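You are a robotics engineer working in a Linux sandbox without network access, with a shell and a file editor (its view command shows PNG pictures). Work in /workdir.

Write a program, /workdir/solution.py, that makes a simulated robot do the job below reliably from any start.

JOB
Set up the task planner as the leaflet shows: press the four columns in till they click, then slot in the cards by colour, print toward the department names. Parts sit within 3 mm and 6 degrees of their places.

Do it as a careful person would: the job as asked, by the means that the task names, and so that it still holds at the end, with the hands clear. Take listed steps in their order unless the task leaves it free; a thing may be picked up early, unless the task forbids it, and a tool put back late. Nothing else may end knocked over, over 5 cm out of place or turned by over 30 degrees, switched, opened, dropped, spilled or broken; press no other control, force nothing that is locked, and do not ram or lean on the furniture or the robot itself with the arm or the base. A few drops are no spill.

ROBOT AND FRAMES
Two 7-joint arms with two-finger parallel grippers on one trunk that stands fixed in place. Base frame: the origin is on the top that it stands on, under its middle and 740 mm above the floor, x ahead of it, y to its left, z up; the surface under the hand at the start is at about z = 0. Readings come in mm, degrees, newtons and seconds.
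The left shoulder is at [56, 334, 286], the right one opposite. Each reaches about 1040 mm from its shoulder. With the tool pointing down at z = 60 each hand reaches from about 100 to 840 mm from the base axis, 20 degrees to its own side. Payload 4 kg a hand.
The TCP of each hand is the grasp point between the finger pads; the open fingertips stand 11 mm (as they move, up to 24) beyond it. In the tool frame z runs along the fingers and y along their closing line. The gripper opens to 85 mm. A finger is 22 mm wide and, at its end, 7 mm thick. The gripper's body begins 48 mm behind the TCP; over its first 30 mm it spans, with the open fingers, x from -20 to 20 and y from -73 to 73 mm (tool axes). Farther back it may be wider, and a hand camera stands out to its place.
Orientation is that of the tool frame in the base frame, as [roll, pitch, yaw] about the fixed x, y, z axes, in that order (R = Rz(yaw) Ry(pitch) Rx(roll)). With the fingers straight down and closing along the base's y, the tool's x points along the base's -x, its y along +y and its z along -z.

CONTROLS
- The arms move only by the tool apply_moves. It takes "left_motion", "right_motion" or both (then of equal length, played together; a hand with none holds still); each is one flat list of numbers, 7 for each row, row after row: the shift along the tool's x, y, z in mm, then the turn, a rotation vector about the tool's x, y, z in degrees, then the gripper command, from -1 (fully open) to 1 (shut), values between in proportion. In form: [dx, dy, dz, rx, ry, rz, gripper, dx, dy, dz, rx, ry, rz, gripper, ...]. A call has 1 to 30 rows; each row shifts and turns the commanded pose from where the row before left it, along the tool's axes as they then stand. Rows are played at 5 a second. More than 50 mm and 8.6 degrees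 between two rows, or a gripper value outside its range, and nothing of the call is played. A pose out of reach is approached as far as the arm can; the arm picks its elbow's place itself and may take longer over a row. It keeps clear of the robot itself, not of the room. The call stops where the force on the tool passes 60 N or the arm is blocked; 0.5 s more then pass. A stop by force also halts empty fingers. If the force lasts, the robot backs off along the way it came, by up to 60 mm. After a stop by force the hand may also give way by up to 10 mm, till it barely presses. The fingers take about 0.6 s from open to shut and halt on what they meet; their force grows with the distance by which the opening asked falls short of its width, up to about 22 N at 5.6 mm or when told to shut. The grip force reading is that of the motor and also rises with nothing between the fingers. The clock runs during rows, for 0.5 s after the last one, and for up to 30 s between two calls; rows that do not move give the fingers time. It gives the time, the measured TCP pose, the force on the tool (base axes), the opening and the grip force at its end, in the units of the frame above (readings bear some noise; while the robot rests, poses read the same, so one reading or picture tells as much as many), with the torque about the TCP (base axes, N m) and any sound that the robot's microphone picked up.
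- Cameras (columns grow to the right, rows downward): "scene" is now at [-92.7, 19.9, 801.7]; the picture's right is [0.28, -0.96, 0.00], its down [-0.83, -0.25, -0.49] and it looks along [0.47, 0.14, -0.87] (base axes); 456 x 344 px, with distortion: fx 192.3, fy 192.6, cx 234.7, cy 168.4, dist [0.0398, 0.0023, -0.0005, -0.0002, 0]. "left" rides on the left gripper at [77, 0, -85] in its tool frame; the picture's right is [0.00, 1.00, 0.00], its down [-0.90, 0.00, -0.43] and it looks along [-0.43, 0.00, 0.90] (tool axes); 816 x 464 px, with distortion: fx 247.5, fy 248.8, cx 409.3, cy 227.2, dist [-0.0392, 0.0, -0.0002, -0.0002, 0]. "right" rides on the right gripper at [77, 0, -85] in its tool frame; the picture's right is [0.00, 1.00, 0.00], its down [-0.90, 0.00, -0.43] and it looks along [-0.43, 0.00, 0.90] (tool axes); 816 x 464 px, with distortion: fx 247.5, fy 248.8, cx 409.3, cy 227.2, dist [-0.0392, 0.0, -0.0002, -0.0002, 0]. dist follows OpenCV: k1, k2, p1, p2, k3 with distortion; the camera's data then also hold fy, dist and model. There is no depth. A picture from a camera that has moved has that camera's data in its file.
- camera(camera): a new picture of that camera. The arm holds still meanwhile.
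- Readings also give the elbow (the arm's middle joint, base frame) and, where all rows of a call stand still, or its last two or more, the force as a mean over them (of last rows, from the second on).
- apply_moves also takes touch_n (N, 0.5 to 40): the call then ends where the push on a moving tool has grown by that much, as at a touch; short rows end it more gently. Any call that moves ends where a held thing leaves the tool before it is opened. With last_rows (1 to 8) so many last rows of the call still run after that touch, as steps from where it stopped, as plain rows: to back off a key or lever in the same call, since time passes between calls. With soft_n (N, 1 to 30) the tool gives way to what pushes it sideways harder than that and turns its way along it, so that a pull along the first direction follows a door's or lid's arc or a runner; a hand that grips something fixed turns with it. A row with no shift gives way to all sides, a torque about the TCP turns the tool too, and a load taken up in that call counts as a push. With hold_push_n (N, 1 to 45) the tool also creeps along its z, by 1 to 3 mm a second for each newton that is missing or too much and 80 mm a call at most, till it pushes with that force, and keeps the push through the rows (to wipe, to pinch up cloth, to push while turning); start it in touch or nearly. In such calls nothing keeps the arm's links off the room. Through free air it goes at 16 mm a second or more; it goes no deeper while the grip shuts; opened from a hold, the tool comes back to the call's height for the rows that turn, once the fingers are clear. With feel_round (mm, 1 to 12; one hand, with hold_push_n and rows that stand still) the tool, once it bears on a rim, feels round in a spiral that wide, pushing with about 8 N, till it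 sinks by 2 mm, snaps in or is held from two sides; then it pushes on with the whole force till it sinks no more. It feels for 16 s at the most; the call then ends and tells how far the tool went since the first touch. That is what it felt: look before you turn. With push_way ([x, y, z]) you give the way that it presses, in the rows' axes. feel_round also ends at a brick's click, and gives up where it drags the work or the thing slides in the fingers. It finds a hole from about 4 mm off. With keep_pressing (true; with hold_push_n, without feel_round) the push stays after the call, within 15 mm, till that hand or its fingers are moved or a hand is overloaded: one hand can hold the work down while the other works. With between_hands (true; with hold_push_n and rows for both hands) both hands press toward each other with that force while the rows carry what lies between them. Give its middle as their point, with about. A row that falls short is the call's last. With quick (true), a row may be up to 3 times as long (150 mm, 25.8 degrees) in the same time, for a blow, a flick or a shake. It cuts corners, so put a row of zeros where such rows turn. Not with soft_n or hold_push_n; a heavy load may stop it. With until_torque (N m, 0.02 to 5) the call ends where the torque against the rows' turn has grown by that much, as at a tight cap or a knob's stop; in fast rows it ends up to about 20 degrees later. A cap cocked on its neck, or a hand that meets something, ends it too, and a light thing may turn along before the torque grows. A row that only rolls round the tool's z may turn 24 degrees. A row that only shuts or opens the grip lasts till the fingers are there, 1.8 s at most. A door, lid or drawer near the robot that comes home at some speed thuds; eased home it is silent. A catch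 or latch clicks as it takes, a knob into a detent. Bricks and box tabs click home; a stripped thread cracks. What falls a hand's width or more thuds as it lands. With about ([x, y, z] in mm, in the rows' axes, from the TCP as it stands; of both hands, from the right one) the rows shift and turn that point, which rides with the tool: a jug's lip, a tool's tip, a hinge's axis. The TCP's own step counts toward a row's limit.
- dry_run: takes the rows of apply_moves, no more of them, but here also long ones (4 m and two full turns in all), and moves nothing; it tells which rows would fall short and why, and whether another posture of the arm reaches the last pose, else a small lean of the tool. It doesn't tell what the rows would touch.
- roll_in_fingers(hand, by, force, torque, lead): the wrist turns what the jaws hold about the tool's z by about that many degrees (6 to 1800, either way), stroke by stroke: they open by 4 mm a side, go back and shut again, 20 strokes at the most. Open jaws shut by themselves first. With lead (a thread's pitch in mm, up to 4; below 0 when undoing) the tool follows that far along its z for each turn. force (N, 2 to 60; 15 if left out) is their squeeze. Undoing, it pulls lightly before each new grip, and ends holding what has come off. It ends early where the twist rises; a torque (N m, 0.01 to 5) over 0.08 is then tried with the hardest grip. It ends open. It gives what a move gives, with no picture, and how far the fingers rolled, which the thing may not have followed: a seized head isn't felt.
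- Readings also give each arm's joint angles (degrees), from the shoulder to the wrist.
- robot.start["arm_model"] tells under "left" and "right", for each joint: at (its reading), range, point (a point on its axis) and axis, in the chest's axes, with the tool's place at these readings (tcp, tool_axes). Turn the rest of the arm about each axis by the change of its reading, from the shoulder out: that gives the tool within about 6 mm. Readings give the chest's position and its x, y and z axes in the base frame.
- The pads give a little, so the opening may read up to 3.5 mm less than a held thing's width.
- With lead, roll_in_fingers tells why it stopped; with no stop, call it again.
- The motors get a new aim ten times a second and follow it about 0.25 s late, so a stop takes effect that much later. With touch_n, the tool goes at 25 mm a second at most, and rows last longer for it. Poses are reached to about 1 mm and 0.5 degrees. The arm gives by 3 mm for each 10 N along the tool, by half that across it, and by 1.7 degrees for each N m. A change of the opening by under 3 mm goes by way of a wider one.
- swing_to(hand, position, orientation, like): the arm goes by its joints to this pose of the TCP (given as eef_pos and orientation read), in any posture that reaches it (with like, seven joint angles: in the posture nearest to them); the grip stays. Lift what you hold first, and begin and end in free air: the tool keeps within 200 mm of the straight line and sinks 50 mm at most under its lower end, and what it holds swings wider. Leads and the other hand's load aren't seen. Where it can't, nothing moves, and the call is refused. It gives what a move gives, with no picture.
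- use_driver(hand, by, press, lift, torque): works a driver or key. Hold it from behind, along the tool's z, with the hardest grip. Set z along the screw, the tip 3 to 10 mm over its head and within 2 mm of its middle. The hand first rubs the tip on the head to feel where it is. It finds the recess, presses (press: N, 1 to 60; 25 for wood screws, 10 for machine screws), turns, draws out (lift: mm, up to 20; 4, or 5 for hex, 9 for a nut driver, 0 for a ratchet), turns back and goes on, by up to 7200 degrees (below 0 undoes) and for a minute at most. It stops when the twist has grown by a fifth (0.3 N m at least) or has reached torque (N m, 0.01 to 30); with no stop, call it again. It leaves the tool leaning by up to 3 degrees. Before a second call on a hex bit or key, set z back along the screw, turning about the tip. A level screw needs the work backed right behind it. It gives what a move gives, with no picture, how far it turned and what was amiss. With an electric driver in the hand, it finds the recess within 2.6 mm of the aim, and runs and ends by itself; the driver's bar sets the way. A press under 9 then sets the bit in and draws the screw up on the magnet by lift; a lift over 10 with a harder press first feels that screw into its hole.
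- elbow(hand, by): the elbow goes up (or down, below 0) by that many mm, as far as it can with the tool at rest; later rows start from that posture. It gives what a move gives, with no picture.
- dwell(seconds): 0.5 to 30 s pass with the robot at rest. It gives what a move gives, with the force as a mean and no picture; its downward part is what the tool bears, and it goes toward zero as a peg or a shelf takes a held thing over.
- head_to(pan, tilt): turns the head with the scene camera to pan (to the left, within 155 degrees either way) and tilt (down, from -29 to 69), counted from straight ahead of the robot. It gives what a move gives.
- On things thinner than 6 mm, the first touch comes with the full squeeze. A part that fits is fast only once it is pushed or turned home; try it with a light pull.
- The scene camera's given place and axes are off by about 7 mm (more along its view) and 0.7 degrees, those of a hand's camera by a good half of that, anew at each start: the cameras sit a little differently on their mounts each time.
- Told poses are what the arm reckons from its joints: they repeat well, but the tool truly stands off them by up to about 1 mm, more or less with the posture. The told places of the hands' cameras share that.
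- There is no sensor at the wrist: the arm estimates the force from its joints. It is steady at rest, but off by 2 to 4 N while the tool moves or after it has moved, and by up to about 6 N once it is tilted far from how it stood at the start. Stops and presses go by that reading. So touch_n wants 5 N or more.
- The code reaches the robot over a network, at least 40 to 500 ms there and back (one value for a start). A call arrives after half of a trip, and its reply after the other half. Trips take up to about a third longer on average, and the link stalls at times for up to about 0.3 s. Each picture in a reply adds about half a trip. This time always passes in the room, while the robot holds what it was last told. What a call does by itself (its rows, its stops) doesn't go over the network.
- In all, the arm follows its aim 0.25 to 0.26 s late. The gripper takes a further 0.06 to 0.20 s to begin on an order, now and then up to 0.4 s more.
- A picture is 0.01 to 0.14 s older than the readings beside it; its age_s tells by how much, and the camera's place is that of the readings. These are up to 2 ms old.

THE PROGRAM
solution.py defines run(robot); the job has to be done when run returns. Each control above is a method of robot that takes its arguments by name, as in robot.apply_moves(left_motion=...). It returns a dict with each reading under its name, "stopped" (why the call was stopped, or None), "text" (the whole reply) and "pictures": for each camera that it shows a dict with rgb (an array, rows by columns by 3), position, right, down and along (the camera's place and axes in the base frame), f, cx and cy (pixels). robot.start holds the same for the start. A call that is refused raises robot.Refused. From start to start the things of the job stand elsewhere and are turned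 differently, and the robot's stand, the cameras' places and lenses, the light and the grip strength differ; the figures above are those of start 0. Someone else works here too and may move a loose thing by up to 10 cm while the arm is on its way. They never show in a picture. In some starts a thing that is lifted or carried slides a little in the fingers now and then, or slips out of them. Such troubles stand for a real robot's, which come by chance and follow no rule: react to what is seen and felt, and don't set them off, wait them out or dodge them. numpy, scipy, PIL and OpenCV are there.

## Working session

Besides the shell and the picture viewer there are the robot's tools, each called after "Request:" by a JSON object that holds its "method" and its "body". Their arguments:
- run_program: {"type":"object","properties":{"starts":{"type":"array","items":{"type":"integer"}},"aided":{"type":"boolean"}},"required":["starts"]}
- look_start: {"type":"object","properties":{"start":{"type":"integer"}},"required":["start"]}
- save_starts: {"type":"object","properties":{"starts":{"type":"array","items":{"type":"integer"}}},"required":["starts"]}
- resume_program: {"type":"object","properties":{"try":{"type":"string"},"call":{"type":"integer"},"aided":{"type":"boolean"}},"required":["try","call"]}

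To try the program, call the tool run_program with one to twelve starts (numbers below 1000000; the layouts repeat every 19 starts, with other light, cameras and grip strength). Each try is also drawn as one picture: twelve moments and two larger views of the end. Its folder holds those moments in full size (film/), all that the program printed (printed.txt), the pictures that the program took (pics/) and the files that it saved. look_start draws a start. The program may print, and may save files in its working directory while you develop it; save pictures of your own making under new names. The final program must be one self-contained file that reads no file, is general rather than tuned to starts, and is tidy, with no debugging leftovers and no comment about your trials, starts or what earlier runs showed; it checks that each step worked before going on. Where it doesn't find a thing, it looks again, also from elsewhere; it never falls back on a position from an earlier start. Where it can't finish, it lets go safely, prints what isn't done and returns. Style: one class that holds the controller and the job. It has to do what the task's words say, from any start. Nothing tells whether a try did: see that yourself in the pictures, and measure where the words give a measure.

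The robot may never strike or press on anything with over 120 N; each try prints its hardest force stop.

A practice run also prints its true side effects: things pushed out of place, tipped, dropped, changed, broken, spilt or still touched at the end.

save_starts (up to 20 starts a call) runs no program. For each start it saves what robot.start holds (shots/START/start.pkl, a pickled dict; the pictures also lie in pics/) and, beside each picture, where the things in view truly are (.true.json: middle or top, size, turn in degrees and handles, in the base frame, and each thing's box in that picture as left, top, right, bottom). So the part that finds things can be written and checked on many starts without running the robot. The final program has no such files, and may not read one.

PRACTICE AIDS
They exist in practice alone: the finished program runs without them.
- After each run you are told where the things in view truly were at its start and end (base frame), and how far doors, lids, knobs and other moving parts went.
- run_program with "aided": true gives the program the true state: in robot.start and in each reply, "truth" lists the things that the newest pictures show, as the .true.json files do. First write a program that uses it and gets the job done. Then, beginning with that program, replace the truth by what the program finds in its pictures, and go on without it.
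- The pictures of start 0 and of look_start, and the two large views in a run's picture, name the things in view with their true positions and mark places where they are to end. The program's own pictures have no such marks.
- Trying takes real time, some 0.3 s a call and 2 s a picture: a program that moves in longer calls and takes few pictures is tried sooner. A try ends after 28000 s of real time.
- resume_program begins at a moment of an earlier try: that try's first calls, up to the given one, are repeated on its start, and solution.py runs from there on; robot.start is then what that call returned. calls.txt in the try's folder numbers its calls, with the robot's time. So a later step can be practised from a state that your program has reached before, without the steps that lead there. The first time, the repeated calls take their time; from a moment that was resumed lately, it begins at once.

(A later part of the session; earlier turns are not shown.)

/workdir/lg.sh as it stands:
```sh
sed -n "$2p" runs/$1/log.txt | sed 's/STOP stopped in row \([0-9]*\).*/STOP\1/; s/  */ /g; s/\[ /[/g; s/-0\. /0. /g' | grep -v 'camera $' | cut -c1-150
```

```bash
cd /workdir; cat src/d_job.py; cat src/z_dev.py
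```

```text
    # ---------------------------------------------------------------- looking round

    def survey(self):
        """Find the base, calibrate the camera on it, and find the leaflet, cards and columns."""
        views = [view for y in range(700, -200, -170) for view in self.look_at((290, y, 0), 90)]
        self.search(self.find_base, views, np.array([300, 250, 0]), 'base')
        middle = self.planner.pose[:3, 3]
        self.search(self.find_leaflet, views, middle, 'leaflet')
        for _ in range(3):
            close = [view for heading in (90, 180, 270, 0)
                     for view in self.look_at(self.planner.pose[:3, 3], heading, 15, 255)]
            if self.calibrate(close):
                break
            self.locate_planner()
        else:
            raise RuntimeError('the camera could not be calibrated on the base')
        self.search(self.find_rack, views + close, middle - 300 * Y, 'card rack')
        self.study_leaflet(views)
        self.search(self.find_columns, views + close, middle + 330 * Y, 'four columns')

    def study_leaflet(self, views):
        """Read the leaflet and find its cards, from several places if the two don't tally."""
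        for turn, away in ((0, 260), (15, 220), (-15, 300), (0, 340)):
            sheet = self.leaflet.pose
            close = self.look_at(carry(sheet, LEAFLET_CARDS.mean((0, 1))),
                                 bearing(sheet[:, 0]) + 90 + turn, 45, away)
            if close and self.find_leaflet(close + views):
                self.read_leaflet(close[0])
                self.locate_cards()
                if Counter(self.pattern.values()) == Counter(card.colour for card in self.cards):
                    return
        raise RuntimeError('the leaflet and the cards in the rack do not tally')

    def locate_planner(self):
        self.search(self.find_base, [], self.planner.pose[:3, 3], 'base')

    def locate_columns(self):
        """Find the loose columns afresh; one that has dropped into a pocket counts as set."""
        middle = np.mean([column.pose[:3, 3] for column in self.columns], axis=0)
        self.search(self.find_columns, [], middle, 'loose columns')
        for column, pocket in product(self.columns, range(4)):
            seat = self.planner.pose @ column_seat(pocket)
            if distance(column.pose, seat) < 6 and norm(turn_between(column.pose, seat)) < 5:
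                self.add_column(column, pocket)

    def locate_cards(self):
        """Look at the rack from all sides until the cards that are still needed are found."""
        needed = Counter(self.pattern[slot] for slot in self.open_slots())
        views = []
        for turn in (0, 20, -20):
            middle = np.median([place.pose[:3, 3] for place in self.rack], axis=0)
            across = bearing(self.rack[0].pose[:, 1]) + turn
            for heading, lean in ((90, 12), (0, 42), (270, 12), (180, 42)):
                views += self.look_at(middle, across + heading, lean, 225)
            self.find_cards(views)
            if not needed - Counter(card.colour for card in self.cards):
                return

    # ---------------------------------------------------------------- picking and placing

    def effort(self, frame, opening, margin):
        """Strain of coming down to a tool pose; infinite if the hand or the arm can't."""
        strain = max(self.posture(raised(frame, height))[1] for height in (-5, TRAVEL_HEIGHT))
        if np.isinf(strain):
            return strain
        hand = hand_boxes(opening)
        room = min(self.clearance([(raised(frame, height), hand)]) for height in (0, 25, 60))
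        return strain + max(0, 6 - room) / 2 if room > margin else np.inf

    def plan(self, things, seats, grasps, spare):
        """Share the things out among the seats; return (effort, thing, grasp) for each seat."""
        width, grasps = things[0].width, sorted(grasps, key=lambda grasp: grasp[0])

        @cache
        def picking(thing, way):
            return grasps[way][0] + self.effort(things[thing].pose @ grasps[way][1], width + 14, 3)

        @cache
        def placing(seat, way):
            return self.effort(self.planner.pose @ seats[seat] @ grasps[way][1], width + spare, 1)

        efforts, best = np.full((len(seats), len(things)), np.inf), {}
        for (seat, thing), way in product(np.ndindex(efforts.shape), range(len(grasps))):
            least = efforts[seat, thing]
            if grasps[way][0] < least and picking(thing, way) < least:
                effort = picking(thing, way) + placing(seat, way)
                if effort < least:
                    efforts[seat, thing] = effort
                    best[seat, thing] = effort, things[thing], grasps[way][1]
        shares = dict(zip(*linear_sum_assignment(efforts.clip(0, 1000) ** 2)))
        return [best.get((seat, shares.get(seat)), (np.inf, None, None))
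                for seat in range(len(seats))]

    def sight(self, thing, grasp):
        """Bring the open hand over a column or card; tell whether it is seen there."""
        self.rise()
        self.set_fingers(thing.width + 16)
        if thing.colour == 'grey':
            heights, spread, slack = (90, 50), (6, 6, 3, 3, 3, 4), 0.8
        else:
            heights, spread, slack = (36,), (0.2, 5, 0.1, 0.1, 0.1, 1), 1.8
        return all(self.travel(raised(thing.pose @ grasp, height))
                   and self.fit(thing, [self.look()], spread, (7, 4, 3, 2), slack) > 0.55
                   for height in heights)

    def pick(self, thing, grasp):
        """Grip a thing that the hand stands over and lift it; tell whether it is held."""
        goal, is_column = thing.pose @ grasp, thing.colour == 'grey'
        self.settle(raised(goal, 45 if is_column else 25))
        if self.move(goal, step=4, touch=8):
            self.set_fingers(0)
            if -0.06 * thing.width - 0.9 < self.reading['left_opening'] - thing.width < 2:
                self.load = Record(**vars(thing), thing=thing, in_hand=inv(grasp))
                self.load.edges = held_column_edges() if is_column else held_card_edges()
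            else:
                self.set_fingers(thing.width + 16)
        self.move(raised(goal, 50), step=8)
        return self.load is not None

    def take(self, thing, grasp):
        """Pick a thing up, a second time if it slips out; tell whether it is held."""
        return any(self.sight(thing, grasp) and self.pick(thing, grasp) for _ in range(2))

    def look_holding(self):
        """Take a picture, and find in it how the load now sits in the hand."""
        view, load, best = self.look(), self.load, 0.5
        if load.colour == 'grey':
            spread, slack, slips = (1, 4, 4, 4, 0.7, 0.7), 0.6, product((0, 7, 14), (0, -5, 5))
        else:
            spread, slack, slips = (0.01, 1, 0.01, 0.01, 0.01, 0.01), 1, [(0, 0)]
        before = load.in_hand
        for slide, turn in slips:
            load.pose = raised(view.tool @ pose(turn=(0, turn, 0)) @ before, -slide)
            share = self.fit(load, [view], spread, (9, 6, 4, 3, 2, 1.5), slack)
            if share > best:
                best, load.in_hand = share, inv(view.tool) @ load.pose
        load.pose = view.tool @ load.in_hand
        return view

    def over(self, seat, height):
        """Tool pose that holds the load at a height above a seat of the planner."""
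        return raised(self.planner.pose @ seat @ inv(self.load.in_hand), height)

    def planner_in_place(self, view):
        """Correct the place of the planner from a view, or else look for it afresh."""
        before = self.planner.pose
        if self.fit(self.planner, [view], (5, 5, 1, 0.1, 0.1, 2), (6, 4, 2, 1.5), 0.9) > 0.55:
            return True
        self.planner.pose = before
        if self.load and self.load.colour == 'grey':  # a column would block the camera's view
            self.put_back()
        self.locate_planner()
        return False

    def line_up(self, seat, height):
        """Bring the load to a height above a seat, looking on the way; tell whether it is there."""
        if distance(self.aim, self.over(seat, height)) > 12:
            if not (self.travel(self.perch(self.over(seat, height), TRAVEL_HEIGHT)) and self.load
                    and self.planner_in_place(self.look_holding())):
                return False
            if not self.move(self.over(seat, height), step=5, rest=2, touch=8):
                self.move(raised(self.aim, 12), step=6, rest=2)
        return bool(self.load) and self.planner_in_place(self.look_holding())

    def insert(self, seat, rim, end, force, nudges):
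        """Lower the load past the rim of a seat to an end height; tell whether it went in.

        Where it catches, it is lifted, looked at again and tried at the next of the nudges.
        """
        for x, y in nudges:
            if not any(self.load and self.line_up(seat, rim + 18) for _ in range(3)):
                break
            clicks, floor = self.clicks, self.over(seat, 0)[2, 3]
            start, goal = (self.over(seat @ pose((x, y, 0)), height) for height in (rim + 12, end))
            self.settle(start)
            self.move(goal, step=1.5, touch=force)
            if self.load and (self.tool()[2, 3] - floor < 0.7 * rim - 2 or self.clicks > clicks):
                return True
            self.move(raised(start, 6), step=6, rest=2)
        return False

    def release(self, spare, aside=(0, 0, 0)):
        """Open the fingers just clear of the load and draw them away upward."""
        self.opening, self.load = self.load.width + spare, None
        self.move(pose(aside) @ self.aim, rest=3)
        self.move(raised(self.aim, 30), step=8)

    def put_back(self):
        """Set the load, if there is one, down where it came from."""
        if self.load:
            home = self.load.thing.pose @ inv(self.load.in_hand)
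            if self.travel(raised(home, 50)) and self.load:
                self.settle(raised(home, 45))
                self.move(raised(home, -10), step=2, touch=6)
        if self.load:
            self.release(8)

    def press(self, top, grasp, force):
        """Push down with the shut fingers on a spot of the planner; tell whether it is home."""
        spot = raised(self.planner.pose @ top @ pose(-3 * Y) @ grasp, CARD_GRIP)
        self.opening = 0
        if not self.travel(raised(spot, 28)):
            return False
        touched = not self.move(raised(spot, -10), step=2, touch=force)
        height = self.tool()[2, 3] - spot[2, 3]
        self.move(raised(spot, 40), step=10)
        return touched and -5 < height < 1.5

    def press_at(self, top, force):
        """Go to a spot of the planner, make sure of its place and press on it."""
        grasp = min(card_grasps(), key=lambda way: way[0] + self.effort(
            raised(self.planner.pose @ top @ way[1], CARD_GRIP + 5), 0, 1))[1]
        self.rise()
        self.set_fingers(0)
        for _ in range(3):
            if (self.travel(self.perch(self.planner.pose @ top @ grasp, TRAVEL_HEIGHT + 10))
                    and self.planner_in_place(self.look())):
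                return self.press(top, grasp, force)
        return False

    # ---------------------------------------------------------------- the columns

    def next_column(self, grasps):
        """Choose the pocket to fill next, the hardest first, with its column and grasp."""
        pockets = [pocket for pocket in range(4) if pocket not in self.filled]
        plans = self.plan(self.columns, [column_seat(pocket) for pocket in pockets], grasps, 4)
        options = [(effort + 4 * any(abs(pocket - other) == 1 for other in self.filled),
                    pocket, column, grasp)
                   for pocket, (effort, column, grasp) in zip(pockets, plans) if column]
        if not options:
            raise RuntimeError('no way to grip a column and reach its pocket')
        return max(options, key=lambda option: option[0])[1:]

    def add_column(self, column, pocket):
        """Count a column as part of the planner from now on."""
        seat, edges = column_seat(pocket), column_edges()
        edges[:, :3] = carry(seat, edges[:, :3])
        self.planner.edges = np.vstack([self.planner.edges, edges])
        self.planner.boxes += shifted(COLUMN_BOXES, seat[:3, 3])
        self.columns = [other for other in self.columns if other is not column]
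        self.filled.append(pocket)

    def set_column(self):
        """Bring one more column into a pocket, with another grasp each time that it fails."""
        grasps, count = column_grasps(), len(self.filled)
        for _ in range(8):
            pocket, column, grasp = self.next_column(grasps)
            if self.take(column, grasp):
                if self.insert(column_seat(pocket), POCKET_DEPTH, -10, 14, COLUMN_NUDGES):
                    away = (pocket - 1 in self.filled) - (pocket + 1 in self.filled)
                    self.release(3.6, 0.8 * away * self.planner.pose[:3, 0])
                    self.add_column(column, pocket)
                    return
                self.put_back()
                self.locate_planner()
            grasps = [way for way in grasps if way[1] is not grasp]
            self.locate_columns()
            if len(self.filled) > count:
                return
        raise RuntimeError('a column would not go in')

    def press_column(self, pocket, row=2, force=10):
        """Press on a tread of a column, or on the card that stands in it."""
        empty = (pocket, row) not in self.slotted
        self.press_at(raised(card_seat(pocket, row), -CARD_HEAD * empty), force)
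        self.clicks = min(self.clicks, len(self.filled))

    def latch_columns(self):
        """Press on the columns, those beside the latest first, till each is heard to hold."""
        pockets = sorted(self.filled, key=lambda pocket: abs(pocket - self.filled[-1]) != 1)
        for (row, force), pocket in product(((2, 10), (1, 14), (2, 20)), pockets):
            if self.clicks < len(self.filled):
                self.press_column(pocket, row, force)

    # ---------------------------------------------------------------- the cards

    def next_card(self, slot, grasps):
        """Choose card and grasp for a slot so that the others of its colour can be placed too."""
        colour = self.pattern[slot]
        slots = [other for other in self.open_slots() if self.pattern[other] == colour]
        cards = [card for card in self.cards if card.colour == colour]
        if not cards:
            return None, None
        seats = [raised(card_seat(*other), 16) for other in slots]
        return self.plan(cards, seats, grasps, 6)[slots.index(slot)][1:]

    def add_card(self, card, slot):
        """Count a card as part of the planner from now on."""
        self.planner.boxes += shifted(CARD_BOXES, card_seat(*slot)[:3, 3])
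        self.cards = [other for other in self.cards if other is not card]
        self.slotted.append(slot)

    def set_card(self, slot):
        """Bring a card's tongue into its slot, let it slide down and press it home."""
        seat, grasps = card_seat(*slot), card_grasps()
        for _ in range(5):
            card, grasp = self.next_card(slot, grasps)
            if not card:
                return
            if self.take(card, grasp):
                if self.insert(seat, CARD_LENGTH - CARD_HEAD, 18, 6, CARD_NUDGES):
                    self.release(6)
                    self.add_card(card, slot)
                    if not (self.press(seat, grasp, 8) or self.press_at(seat, 12)):
                        self.not_home.append(slot)
                    return
                if not self.load and self.press_at(seat, 6):  # it has dropped in by itself
                    self.add_card(card, slot)
                    return
                self.put_back()
                self.locate_planner()
            grasps = [way for way in grasps if way[1] is not grasp]
            self.locate_cards()

    # ---------------------------------------------------------------- the job

    def assemble(self):
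        while len(self.filled) < 4:
            self.set_column()
            self.latch_columns()
        for pocket in self.filled:
            self.press_column(pocket)
        for slot in self.open_slots():
            clicks = self.clicks
            self.set_card(slot)
            if self.clicks < clicks:
                self.latch_columns()

    def report(self):
        faults = [f'no column in pocket {pocket + 1}'
                  for pocket in range(4) if pocket not in self.filled]
        if self.clicks < len(self.filled):
            faults.append('not every column was heard to click')
        if self.slotted:
            faults += [f'no card home in column {pocket + 1}, row {row + 1}'
                       for pocket, row in self.open_slots() + self.not_home]
        else:
            faults.append('no cards slotted in')
        print('Not done: ' + '; '.join(faults) if faults else 'The planner is set up.')

    def run(self):
        try:
            self.park()
            self.survey()
            self.assemble()
        except (RuntimeError, self.robot.Refused) as trouble:
            print('Stopped:', trouble)
        self.put_back()
        self.rise(220)
        self.report()


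def run(robot):
    PlannerJob(robot).run()


# ---- dev logging
import pickle as _pk, time as _tm, traceback as _tb
np.set_printoptions(suppress=True, precision=1, linewidth=250)
_LOG = []; _REC = []
def _fmt(a):
    if isinstance(a, np.ndarray) and a.shape == (4, 4):
        return str(np.r_[a[:3, 3], Rotation.from_matrix(a[:3, :3]).as_euler('xyz', degrees=True)])
    return f'{a:.2f}' if isinstance(a, float) else str(a)
def _log(*a): _LOG.append(' '.join(map(_fmt, a)))
class _Proxy:
    def __init__(s, r): s.r = r; s.start = r.start; s.Refused = r.Refused; s.n = 0
    def __getattr__(s, name):
        def f(**k):
            s.n += 1
            try: r = getattr(s.r, name)(**k)
            except s.Refused as e:
                _log(f'#{s.n}', name, 'REFUSED', str(e)[:300]); _REC.append((name, k, str(e))); raise
            _REC.append((name, k, {a: ({c: {x: y for x, y in p.items() if x != 'rgb'} for c, p in b.items()} if a == 'pictures' else b) for a, b in r.items()}))
            if 't' in r and 'left_eef_pos' in r:
                _log(f'#{s.n}', name[:5], len(k.get('left_motion', [])) // 7, k.get('touch_n', ''), 't', r['t'], np.r_[r['left_eef_pos']], 'F', np.r_[r['left_contact_force']], 'o', r['left_opening'],
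                     ('J ' + str(np.round(r['left_joint angles']).astype(int))) if name == 'swing_to' else '', ('HEARD ' + str(r['heard'])) if r.get('heard') else '', ('STOP ' + str(r['stopped'])[:110]) if r['stopped'] else '')
            else: _log(f'#{s.n}', name, r['text'][:200] if name == 'dry_run' else '')
            return r
        return f
def _wrap(name, show):
    f = getattr(PlannerJob, name)
    def g(self, *a, **k):
        before = a[0].pose if name == 'fit' else None
        if not show and name != 'fit': _log('>', name)
        r = f(self, *a, **k)
        if name == 'fit': _log('   fit', 'planner' if a[0] is self.planner else a[0].colour, float(r), inv(before) @ a[0].pose)
        elif show: _log('<', name, *show(self, a, r))
        return r
    setattr(PlannerJob, name, g)
_mv = PlannerJob.move
def _move(self, goal, step=40, rest=0, touch=None):
    r = _mv(self, goal, step, rest, touch)
    d = round(float(self.tool()[2, 3] - goal[2, 3]), 1)
    if step == 1.5: _log('short', round(d + (18 if touch == 6 else -10), 1), self.clicks)
    if step == 2 and not self.load: _log('pressed', round(d - 10, 1), not r, self.clicks)
    return r
PlannerJob.move = _move
def _plain(name, show):
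    f = getattr(PlannerJob, name)
    def g(self, *a):
        r = f(self, *a); _log(*show(a, r)); return r
    setattr(PlannerJob, name, g)
_plain('next_column', lambda a, r: ['column', r[0], r[1].pose, r[2]])
_plain('next_card', lambda a, r: ['card', a[0], r[0] and r[0].pose, r[1]])
for _n in ('fit', 'locate_cards', 'locate_columns', 'locate_planner', 'put_back', 'release', 'press_at'): _wrap(_n, None)
for _n in ('sight', 'pick', 'insert', 'find_base'): _wrap(_n, lambda s, a, r: [r])
_wrap('calibrate', lambda s, a, r: [r, inv(CAMERA_MOUNT) @ s.mount, s.planner.pose])
_wrap('find_leaflet', lambda s, a, r: [r, s.leaflet and s.leaflet.pose])
_wrap('read_leaflet', lambda s, a, r: [' '.join(''.join(s.pattern.get((p, r), '-')[0] for p in range(4)) for r in (3, 2, 1, 0))])
_wrap('find_cards', lambda s, a, r: [len(s.cards), ' '.join(f'{c.colour[0]}{bearing(c.pose[:, 0]):.0f}' for c in s.cards)])
_wrap('find_columns', lambda s, a, r: [r, *(c.pose for c in s.columns)])
_wrap('look_holding', lambda s, a, r: [inv(s.load.in_hand)])
_STATES = {}
def _snap(name):
    f = getattr(PlannerJob, name)
    def g(self, *a):
        _STATES[self.robot.n] = _pk.dumps({k: v for k, v in vars(self).items() if k not in ('robot', 'reading')}); _log('STATE', self.robot.n)
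        return f(self, *a)
    setattr(PlannerJob, name, g)
for _n in ('set_column', 'set_card'): _snap(_n)
_RESUME = None
def run(robot):
    t = _tm.time()
    if _RESUME:
        job = PlannerJob.__new__(PlannerJob); vars(job).update(_pk.loads(_RESUME)); job.robot = _Proxy(robot); job.reading = robot.start; job.park = job.survey = lambda: None
    else: job = PlannerJob(_Proxy(robot))
    try: job.run()
    except Exception: print(_tb.format_exc()[-900:])
    n = lambda k: sum(k in l for l in _LOG)
    import resource; print('real', round(_tm.time() - t), 'cpu', round(_tm.process_time()), 'MB', resource.getrusage(0).ru_maxrss // 1024, 'sim', job.reading['t'], 'calls', job.robot.n, {k: n(k) for k in ('snap', 'pop', 'thud', 'left the tool', 'sight False', 'pick False', 'insert False', 'short', 'locate_', 'press_at', 'REFUSED') if n(k)})
    open('log.txt', 'w').write('\n'.join(_LOG) + '\n'); _pk.dump((robot.start, _REC), open('rec.pkl', 'wb')); _pk.dump(_STATES, open('states.pkl', 'wb'))
```

```bash
cd /workdir; sh lg.sh 017_start16 112,135; cat t42.py; python3 t42.py 017_start16 123 126 129 132; ls runs/017_start16 runs/017_start16/film
```

```text
 fit red 0.27 [-1.2 0.3 0.8 -0.2 1.2 0.8]
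 fit blue 0.14 [-1. 4.6 -1.9 -10.8 0.1 2.8]
 fit blue 0.19 [0.2 4.7 -2.3 -10.8 0.6 -3.4]
 fit blue 0.21 [-1.4 -5.3 -2.8 12.7 1.7 -3.7]
 fit blue 0.15 [2.1 -4.6 -1.7 10.1 -1.1 3. ]
 fit red 0.21 [-0.1 2.5 -0.8 -6. -0.7 2.3]
 fit red 0.21 [0.7 2. -0.2 -5.4 -0.5 -2.6]
 fit green 0.27 [1.5 0.8 0.9 0.5 -0.6 0.5]
 fit green 0.34 [-2.9 0.5 -0.8 1.6 2.3 -1. ]
 fit red 0.21 [-0.4 2.3 0.3 -4.4 -0.6 1.7]
 fit red 0.28 [-0.6 4.2 -0.5 -8.3 0.6 -2.4]
 fit green 0.18 [-0.4 4.1 -2. -9.9 -0.3 1.9]
 fit green 0.20 [1.4 4.4 -2.3 -11.7 -1.3 -2.7]
< find_cards 15 g-88 r-88 g-87 r-88 r-89 g-87 r-88 b-88 g-89 b-88 y-89 y-88 y-88 b-88 y-88
 fit grey 0.53 [0.5 -0.6 2.7 0. -0.1 0. ]
 fit grey 0.98 [-0.2 0.9 0.1 0.1 0.3 0.1]
 fit grey 0.92 [-1.4 -0.8 1.8 0.2 0.5 0.2]
 fit grey 0.97 [1.5 0.7 0.3 0. -0.1 0. ]
 fit grey 0.99 [-0.4 0.3 2.1 0.1 0. -0.2]
 fit grey 0.99 [0. -0.1 0. -0.2 0. 0. ]
 fit grey 0.96 [5.1 0.3 -0.5 0. -6.1 -1.8]
 fit grey 0.97 [0.7 0.1 0.1 0.2 -0.6 -0.3]
< find_columns True [266.6 374.3 6.8 0. 0.2 -94.4] [410.4 363.4 6.1 0.2 0.4 -94.3] [247.6 477.9 6.1 -0.1 0. 170.7] [448.4 531.7 3.7 0.2 -6.8 -107.2]
STATE 50
import sys; sys.path.insert(0,'dev')
from off import *
r=Run(sys.argv[1]); ims=[]
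for n in map(int,sys.argv[2:]):
    im=r.view(n).rgb[::-1,::-1,::-1].copy(); im=(255*(im/255)**.7).astype(np.uint8); cv2.putText(im,str(n),(10,30),0,1,(0,0,255),2); ims.append(im)
while len(ims)%2: ims.append(ims[0]*0)
cv2.imwrite('o.png',np.vstack([np.hstack(ims[i:i+2]) for i in range(0,len(ims),2)]))
runs/017_start16:
calls.txt
film
film.png
log.txt
pics
printed.txt
rec.pkl
solution.py
states.pkl

runs/017_start16/film:
00_0s.png
01_16s.png
02_42s.png
03_71s.png
04_91s.png
05_123s.png
06_150s.png
07_190s.png
08_224s.png
09_266s.png
10_339s.png
11_395s.png
```

View /workdir/o.png

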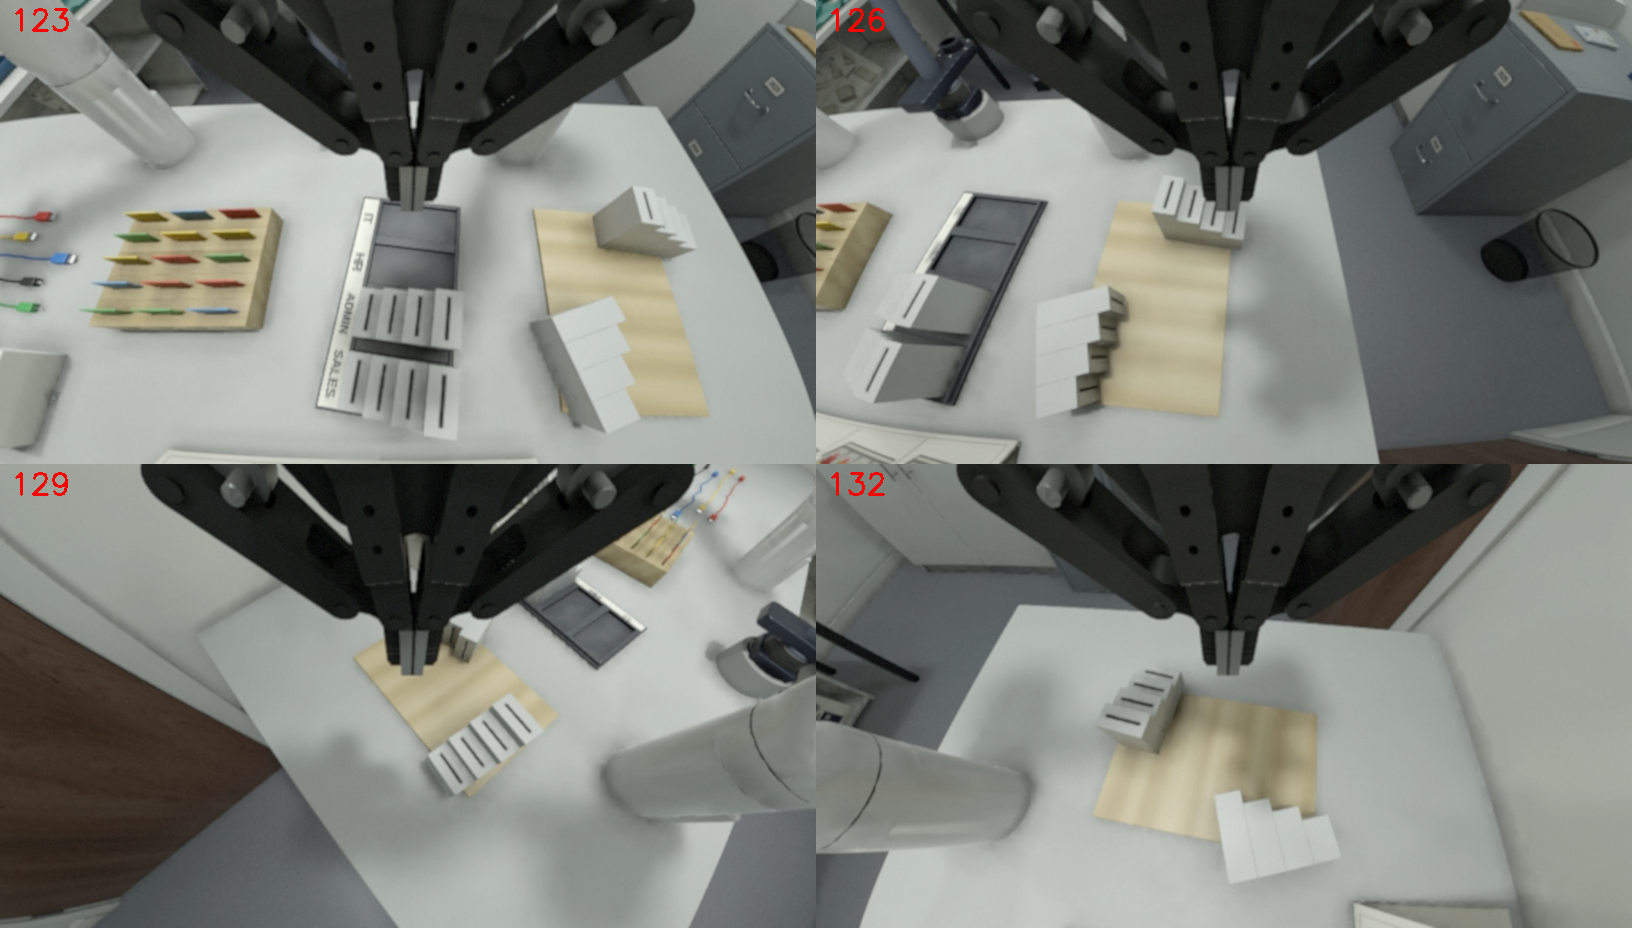

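View /workdir/runs/017_start16/film.png

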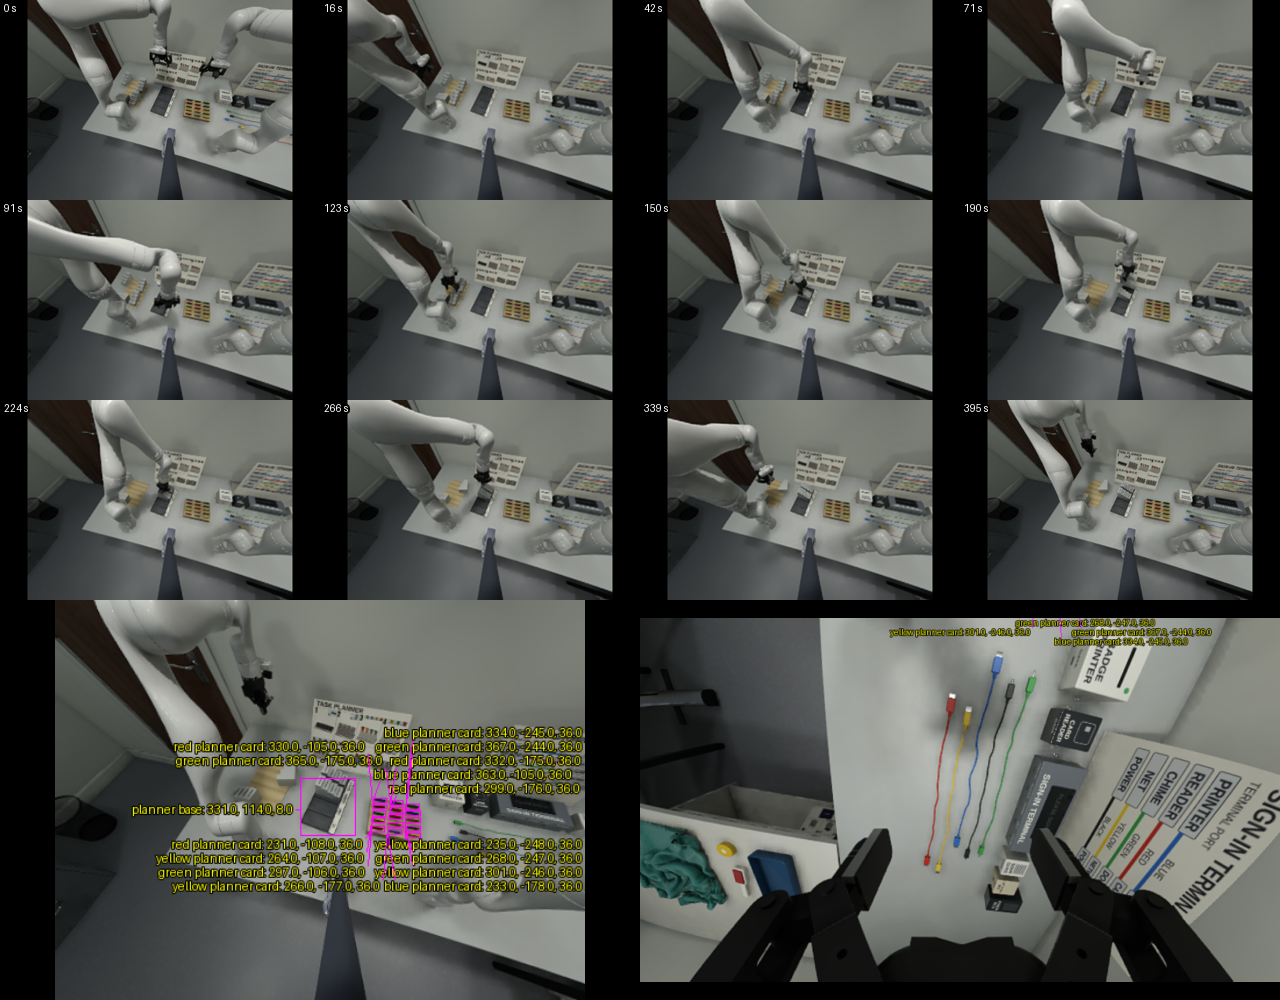

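```bash
cd /workdir; grep -n '^#1\(0[5-9]\|[12][0-9]\) ' runs/017_start16/log.txt | cut -c1-220; cat runs/017_start16/printed.txt
```

```text
254:#105 apply 5  t 225.90 [368.8 133.4 143.2] F [ 1.8 -1.1  0.3] o 0.00   
257:#106 apply 1  t 226.80 [369.6 133.8 159.5] F [ 0.3 -2.   1.5] o 0.00   
258:#107 apply 4  t 228.90 [369.7 134.  159.4] F [-0.1 -1.5  1. ] o 72.30   
259:#108 swing 0  t 234.50 [458.4 535.5 156.8] F [ 1.8 -1.2  0.7] o 72.30 J [ -26   31    6   95   -9   60 -126]  
260:#109 apply 2  t 235.60 [458.5 535.3 156.8] F [ 1.7 -1.2  0.9] o 72.30   
261:#110 camera 
263:#111 apply 3  t 237.10 [458.1 535.7 116.4] F [-0.2 -0.2 -0.1] o 72.30   
264:#112 camera 
267:#113 apply 3  t 238.60 [458.4 536.1 111.6] F [ 0.7 -0.7  1.1] o 72.30   
268:#114 apply 12 8 t 241.60 [458.3 536.7  66.2] F [ 0.  -2.5  2.1] o 72.30   
269:#115 apply 4  t 243.30 [458.4 536.9  66.5] F [-0.2 -3.   1.8] o 56.10   
270:#116 apply 7  t 245.30 [457.7 536.4 117. ] F [ 0.2 -1.5  1.4] o 56.10   
272:#117 apply 4  t 246.70 [457.5 536.3 201.3] F [ 0.8 -0.9  0.5] o 56.10   
273:#118 swing 0  t 252.30 [428.3 277.2 204.5] F [-0.2 -1.8  1.1] o 0.00 J [  8  17  -2 107   4  58 -37]  STOP stopped (left hand): the held thing left the tool; the commanded pose is now the measured one
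274:#119 swing 0  t 257.90 [298.  140.5 198.5] F [-0.3 -2.3 -0.3] o 0.00 J [ 27   8 -13 120   2  52  56]  
275:#120 apply 2  t 258.90 [298.1 140.6 198.4] F [-0.1 -2.3 -0.1] o 0.00   
279:#121 swing 0  t 264.50 [327.4 127.4 257.7] F [-0.8 -2.7  0.8] o 0.00 J [ 30   7  -8 108   1  64 -38]  
280:#122 apply 2  t 265.60 [327.3 127.5 257.8] F [-0.4 -2.5  0.7] o 0.00   
281:#123 camera 
285:#124 swing 0  t 270.40 [342.8 504.2 257.6] F [ 0.9 -2.2  3.1] o 0.00 J [-40   7  -9 109   1  64  30]  
286:#125 apply 2  t 271.40 [342.9 504.2 257.5] F [ 0.6 -2.2  3.1] o 0.00   
287:#126 camera 
289:#127 swing 0  t 279.00 [305.6 542.1 257.6] F [ 1.1 -2.5  2.2] o 0.00 J [-43   6  -2 110   0  64 -97]  
290:#128 apply 2  t 280.00 [305.6 542.1 257.6] F [ 1.  -2.5  2.1] o 0.00   
291:#129 camera 
Stopped: loose columns not found
Not done: no column in pocket 1; no column in pocket 2; no cards slotted in
real 388 cpu 32 MB 290 sim 394.9 calls 166 {'snap': 3, 'pop': 1, 'left the tool': 1, 'insert False': 1, 'short': 2, 'locate_': 3, 'press_at': 1}
```

```bash
cd /workdir; cat t38.py; cat sm.sh; ls runs | tr '\n' ' '; for r in runs/*; do [ -f $r/log.txt ] && grep -H 'left the tool' $r/log.txt | cut -c1-130; done
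```

```text
import sys; sys.path.insert(0,'dev')
from off import *
for name in sys.argv[1:]:
    r=Run(name); out=[]; N=0
    for i in r.find('< pick'):
        n=int(r.log[i-1].split()[0][1:]); res=r.rec[n-2][2]
        if res['left_opening']>4: continue
        p0=np.array(res['left_eef_pos']); T=[t for t in res['truth'] if 'card' in t['name']]; N+=1
        def rel(res):
            P=S.pose(res['left_eef_pos'],res['left_orientation']); c=[t for t in res['truth'] if 'card' in t['name']]
            if not c: return None
            t=min(c,key=lambda t:np.linalg.norm(t['centre']-S.carry(P,(0,0,34.5)))); return S.carry(np.linalg.inv(P),t['centre']),t['tilt']
        last=rel(res)[0]; k=n; t0=res['t']
        while k<=len(r.rec):
            nm,kw,res=r.rec[k-1]
            if isinstance(res,dict) and 'left_eef_pos' in res:
                if res['left_opening']>4: break
                if res['left_opening']<1: out.append(f"LOST@{k-n}({res['t']-t0:.0f}s)"); break
                e=rel(res)
                if e and np.linalg.norm(e[0]-last)<20:
                    if np.linalg.norm(e[0]-last)>2.8: out.append(f"{k-n}{nm[0]}({res['t']-t0:.0f}s){(e[0]-last).round().astype(int).tolist()}r{e[1]}")
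                    last=e[0]
            k+=1
    print(name,N,' '.join(out))
for d in "$@"; do echo == $d; grep -E "HEARD|^short|^pressed|^column|^card|False|^> (locate|put|press)|left the tool|REFUSED" runs/$d/log.txt | sed -E 's/^#([0-9]+) .*HEARD ([a-z, ]*).*/#\1:\2/; s/^#([0-9]+) .*left the tool.*/#\1:LOST/; s/^#.*REFUSED.*/R/; s/^(column [0-9]).*\[.*\[[^]]* ([-0-9.]+) +([-0-9.]+) *\]/| \1 t\2/; s/^card \(([0-9]), ([0-9])\).* ([-0-9.]+) +([-0-9.]+) *\]/| c\1\2 t\3/; s/^short (\S+).*/s\1/; s/^pressed (\S+) (\S).*/p\1\2/; s/^[<>] //' | tr '\n' ' ' | sed 's/  */ /g; s/ t-\?0\.//g; s/0 / /g; s/0T/T/g'; echo; done
002_start1 003_start0 004_start0 005_start0 005_start13 005_start4 006_start1 006_start10 006_start11 006_start12 006_start14 006_start2 006_start3 006_start5 006_start6 006_start7 006_start8 006_start9 007_start15 007_start16 007_start17 007_start18 008_start0 009_start0 010_start0 011_start0 012_start0 013_start0 014_start0 014_start1 014_start2 014_start3 014_start4 014_start5 015_start13 015_start15 015_start4 015_start5 016_start10 016_start11 016_start12 016_start14 016_start16 016_start17 016_start18 016_start5 016_start6 016_start7 016_start8 016_start9 017_start11 017_start16 017_start18 017_start19 017_start20 017_start21 017_start22 017_start24 017_start33 017_start36 runs/012_start0/log.txt:#189 apply 6  t 410.70 [237.8 -74.5 121.2] F [-0.4  0.2  1.4] o 0.00   STOP stopped in row 6 (left hand): 
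runs/012_start0/log.txt:#302 apply 6  t 657.80 [ 355.6 -224.7  121.4] F [-0.4 -0.6  0.5] o 0.00   STOP stopped in row 6 (left hand
runs/012_start0/log.txt:#326 apply 6  t 713.10 [ 354.8 -225.6  117.6] F [-0.2 -0.4  0.8] o 0.00   STOP stopped in row 6 (left hand
runs/014_start0/log.txt:#479 apply 7  t 1101.40 [ 363.  -157.   120.1] F [-1.4 -1.   1.7] o 0.00   STOP stopped in row 7 (left han
runs/014_start4/log.txt:#287 apply 7  t 649.60 [370.5 210.8 117.3] F [-1.5 -1.2 -0.2] o 0.00   STOP stopped in row 7 (left hand): 
runs/015_start13/log.txt:#140 apply 4  t 297.30 [301.5 313.  101.7] F [-2.7  0.8 -0.1] o 0.00   STOP stopped in row 4 (left hand):
runs/015_start4/log.txt:#344 apply 7  t 741.10 [282.3 300.5 113.6] F [0.4 0.2 0.1] o 0.00   STOP stopped in row 7 (left hand): the
runs/015_start5/log.txt:#415 swing 0  t 904.30 [309.1 -42.6 198.1] F [ 0.5 -0.6 -1.3] o 0.00 J [ 48  26 -13  95   6  60  23]  STOP
runs/016_start12/log.txt:#344 apply 7  t 846.20 [ 281.3 -155.1  109.6] F [ 0.8 -0.3  0.5] o 0.00   STOP stopped in row 7 (left han
runs/016_start14/log.txt:#249 apply 3  t 708.20 [389.7  16.1 118.2] F [-0.3  0.1  0.1] o 0.00   STOP stopped in row 3 (left hand):
runs/016_start6/log.txt:#182 swing 0  t 413.80 [172.1  67.3 264.4] F [ 1.6 -1.3 -0.1] o 0.00 J [ 65   0  -1 115   0  65 -56] HEARD
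runs/016_start9/log.txt:#142 apply 3  t 341.50 [278.7 242.5 116.8] F [-0.7 -0.7 -0.2] o 0.00   STOP stopped in row 3 (left hand): 
runs/017_start16/log.txt:#118 swing 0  t 252.30 [428.3 277.2 204.5] F [-0.2 -1.8  1.1] o 0.00 J [  8  17  -2 107   4  58 -37]  STO
runs/017_start19/log.txt:#525 apply 2  t 1178.10 [337.1 -78.1 123.1] F [-0.6 -1.2 -0.7] o 0.00   STOP stopped in row 1 (left hand)
runs/017_start36/log.txt:#84 apply 7  t 173.00 [405.3 437.3 119.9] F [-0.4 -0.7 -1.3] o 0.00   STOP stopped in row 7 (left hand): 
```

```bash
cd /workdir; for r in runs/01[4-7]*; do [ -f $r/log.txt ] && echo $r $(grep -c '< pick True' $r/log.txt) $(grep -c '< pick False' $r/log.txt) $(grep -c 'left the tool' $r/log.txt); done; sh sm.sh 015_start5 016_start14 016_start9 017_start19 017_start36 015_start13| cut -c1-900
```

```text
runs/014_start0 19 1 1
runs/014_start1 19 0 0
runs/014_start2 20 2 0
runs/014_start3 19 0 0
runs/014_start4 27 1 1
runs/014_start5 2 0 0
runs/015_start13 19 0 1
runs/015_start15 19 0 0
runs/015_start4 19 1 1
runs/015_start5 19 2 1
runs/016_start10 19 0 0
runs/016_start11 4 0 0
runs/016_start12 19 1 1
runs/016_start14 19 0 1
runs/016_start16 0 0 0
runs/016_start18 4 0 0
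runs/016_start6 19 0 1
runs/016_start7 19 0 0
runs/016_start8 19 0 0
runs/016_start9 19 0 1
runs/017_start11 19 0 0
runs/017_start16 3 0 1
runs/017_start18 19 0 0
runs/017_start19 19 1 1
runs/017_start20 19 0 0
runs/017_start21 19 0 0
runs/017_start22 19 0 0
runs/017_start24 19 0 0
runs/017_start33 19 0 0
runs/017_start36 19 1 1
== 015_start5
locate_cards | column 3 t-35. pick False pick False locate_columns find_columns False [164.3 488.4 6.6 -3.9 3.2 131.6] [370.4 408.5 4.8 -0.6 0.2 -90.5] [370.3 503.2 4.7 -1.2 0.4 -90.1] | column 2 t-35. R #104:snap s-0.3 | column 3 t25. #129:snap s0.2 | column 1 #151:snap s-0.3 #152:pop | column  #174:snap s-0.4 #175:pop press_at #183:snap p-1.7T press_at p-0.9T press_at #199:snap p-1.2T press_at p-0.6T | c03 s17.9 p-0.6T | c13 s17.9 p-0.7T | c23 s18.0 p-0.9T | c33 s18.3 p-1.1T | c02 s18.1 p-0.4T | c12 s18.2 p-0.4T | c22 s18.1 p-0.6T | c32 s17.7 p-0.3T | c01 s17.7 p-0.2T | c11 #415:LOST insert False put_back locate_planner find_base False locate_cards | c11 t5. s18.4 p-0.2T | c21 s17.5 p-0.3T | c31 s18.8 p-0.5T card (0, 0) None None | c2 s18.3 p-0.7T | c3 s18.3 p-0.9T put_back 
== 016_start14
locate_cards locate_cards locate_cards | column  #174:snap s-0.8 | column 1 t15. #198:snap s0.3 | column 2 #220:snap s-0.4 #221:pop | column 3 t20. #245:snap s-0.0 press_at #249:LOST p-1.6T press_at #263:snap p-1.7T press_at p-1.2T press_at p-1.5T | c03 s17.5 p-0.8T | c13 s18.3 p-0.9T | c23 s18.2 p-0.9T | c33 s18.1 p-1.2T | c02 s17.7 p-0.6T | c12 s17.7 p-0.8T | c22 s17.3 p-0.6T | c32 s17.8 p-0.4T | c01 s18.2 p-0.7T | c11 s17.0 p-0.8T | c21 s18.4 p-0.6T | c31 s17.8 p-0.4T | c0 s17.3 p-0.7T | c2 s18.1 p-0.8T | c3 s18.0 p-1.0T put_back 
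== 016_start9
locate_cards | column  t20. #71:snap s0.3 | column 1 #94:snap s-0.3 #95:pop | column 2 t5. #116:snap s-0.3 | column 3 t10. #138:snap s-0.2 #139:pop press_at #142:LOST #148:snap p-1.5T press_at p-1.7T press_at #164:snap p-1.2T press_at p-1.4T | c03 s17.9 p-1.3T | c13 s17.7 p-0.8T | c23 s18.0 p-1.1T | c33 t-5. s18.5 p-1.5T | c02 s18.8 p-0.4T | c12 s18.3 p-0.6T | c22 s18.1 p-1.0T | c32 t-5. s18.7 p-1.5T | c01 s18.9 p-0.9T | c11 s18.8 p-1.0T | c21 s17.7 p-0.7T | c31 s17.6 p-0.8T | c0 s18.2 p-0.6T | c2 s17.9 p-0.7T | c3 s17.6 p-1.1T put_back 
== 017_start19
locate_cards | column 3 t20. #70:snap s0.5 | column 2 #92:snap s-0.7 #93:pop press_at #102:snap p-2.1T | column 1 t5. #123:snap s-0.1 #124:pop press_at #133:snap p-1.9T | column  #155:snap s0.5 press_at p-1.3T press_at p-1.5T press_at p-1.5T press_at p-1.7T | c03 s17.8 p-0.5T | c13 s17.7 p-1.1T | c23 s17.7 p-1.3T | c33 s18.0 p-1.6T | c02 s18.3 p-1.4T | c12 s17.8 p-1.1T | c22 s18.5 p-0.8T | c32 t-5. s17.9 p-1.1T | c01 s18.0 p-1.8T | c11 s18.6 p-1.2T | c21 s18.6 p-1.1T | c31 t15. s17.2 p-1.4T | c0 s18.1 p-0.7T | c2 s17.6 p-0.8T | c3 t20. pick False #525:LOST s29.3 s17.9 p-1.2T put_back 
== 017_start36
locate_cards | column 3 t15. #70:snap s0.2 | column 2 #84:LOST pick False #104:snap s-0.4 | column 1 #126:snap s-0.2 | column  t5. #148:snap s-0.3 #149:pop press_at #158:snap p-2.5T press_at p-1.9T press_at p-1.8T press_at p-1.8T press_at p-2.1T | c03 s17.9 p-0.9T | c13 s29.0 s17.5 p-1.1T | c23 s18.4 p-1.6T | c33 s30.4 s30.6 s30.6 s31.8 s17.8 p-1.9T | c02 s18.0 p-1.1T | c12 s17.9 p-1.1T | c22 s18.0 p-1.2T | c32 t-5. s18.6 p-1.3T | c01 s17.7 p-1.6T | c11 s17.8 p-1.8T | c21 s17.9 p-1.6T | c31 t10. s17.9 p-2.2T | c0 s18.3 p-1.4T | c2 s17.4 p-1.5T | c3 t15. s18.6 p-2.1T put_back 
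== 015_start13
locate_cards | column 3 t30. #70:snap s0.0 | column 2 #93:snap s-0.2 | column 1 t5. #115:snap s-0.1 | column  t5. #137:snap s-1.1 #138:pop press_at #140:LOST p-1.6T press_at p-1.4T press_at #162:snap p-1.3T press_at p-1.6T | c03 s18.1 p-1.2T | c13 s17.8 p-1.2T | c23 s18.3 p-1.4T | c33 s17.8 p-1.6T | c02 s18.4 p-0.9T | c12 #297:pop s29.0 s18.0 #306:snap p-1.1T | c22 s17.9 p-1.3T | c32 s18.1 p-0.9T | c01 t25. s17.6 p-2.0T | c11 t10. s17.9 p-1.5T | c21 s18.1 p-0.9T | c31 s16.8 p-1.1T | c0 t30. s18.6 p-1.9T | c2 t5. s18.0 p-1.3T | c3 s17.7 p-1.2T put_back 
```

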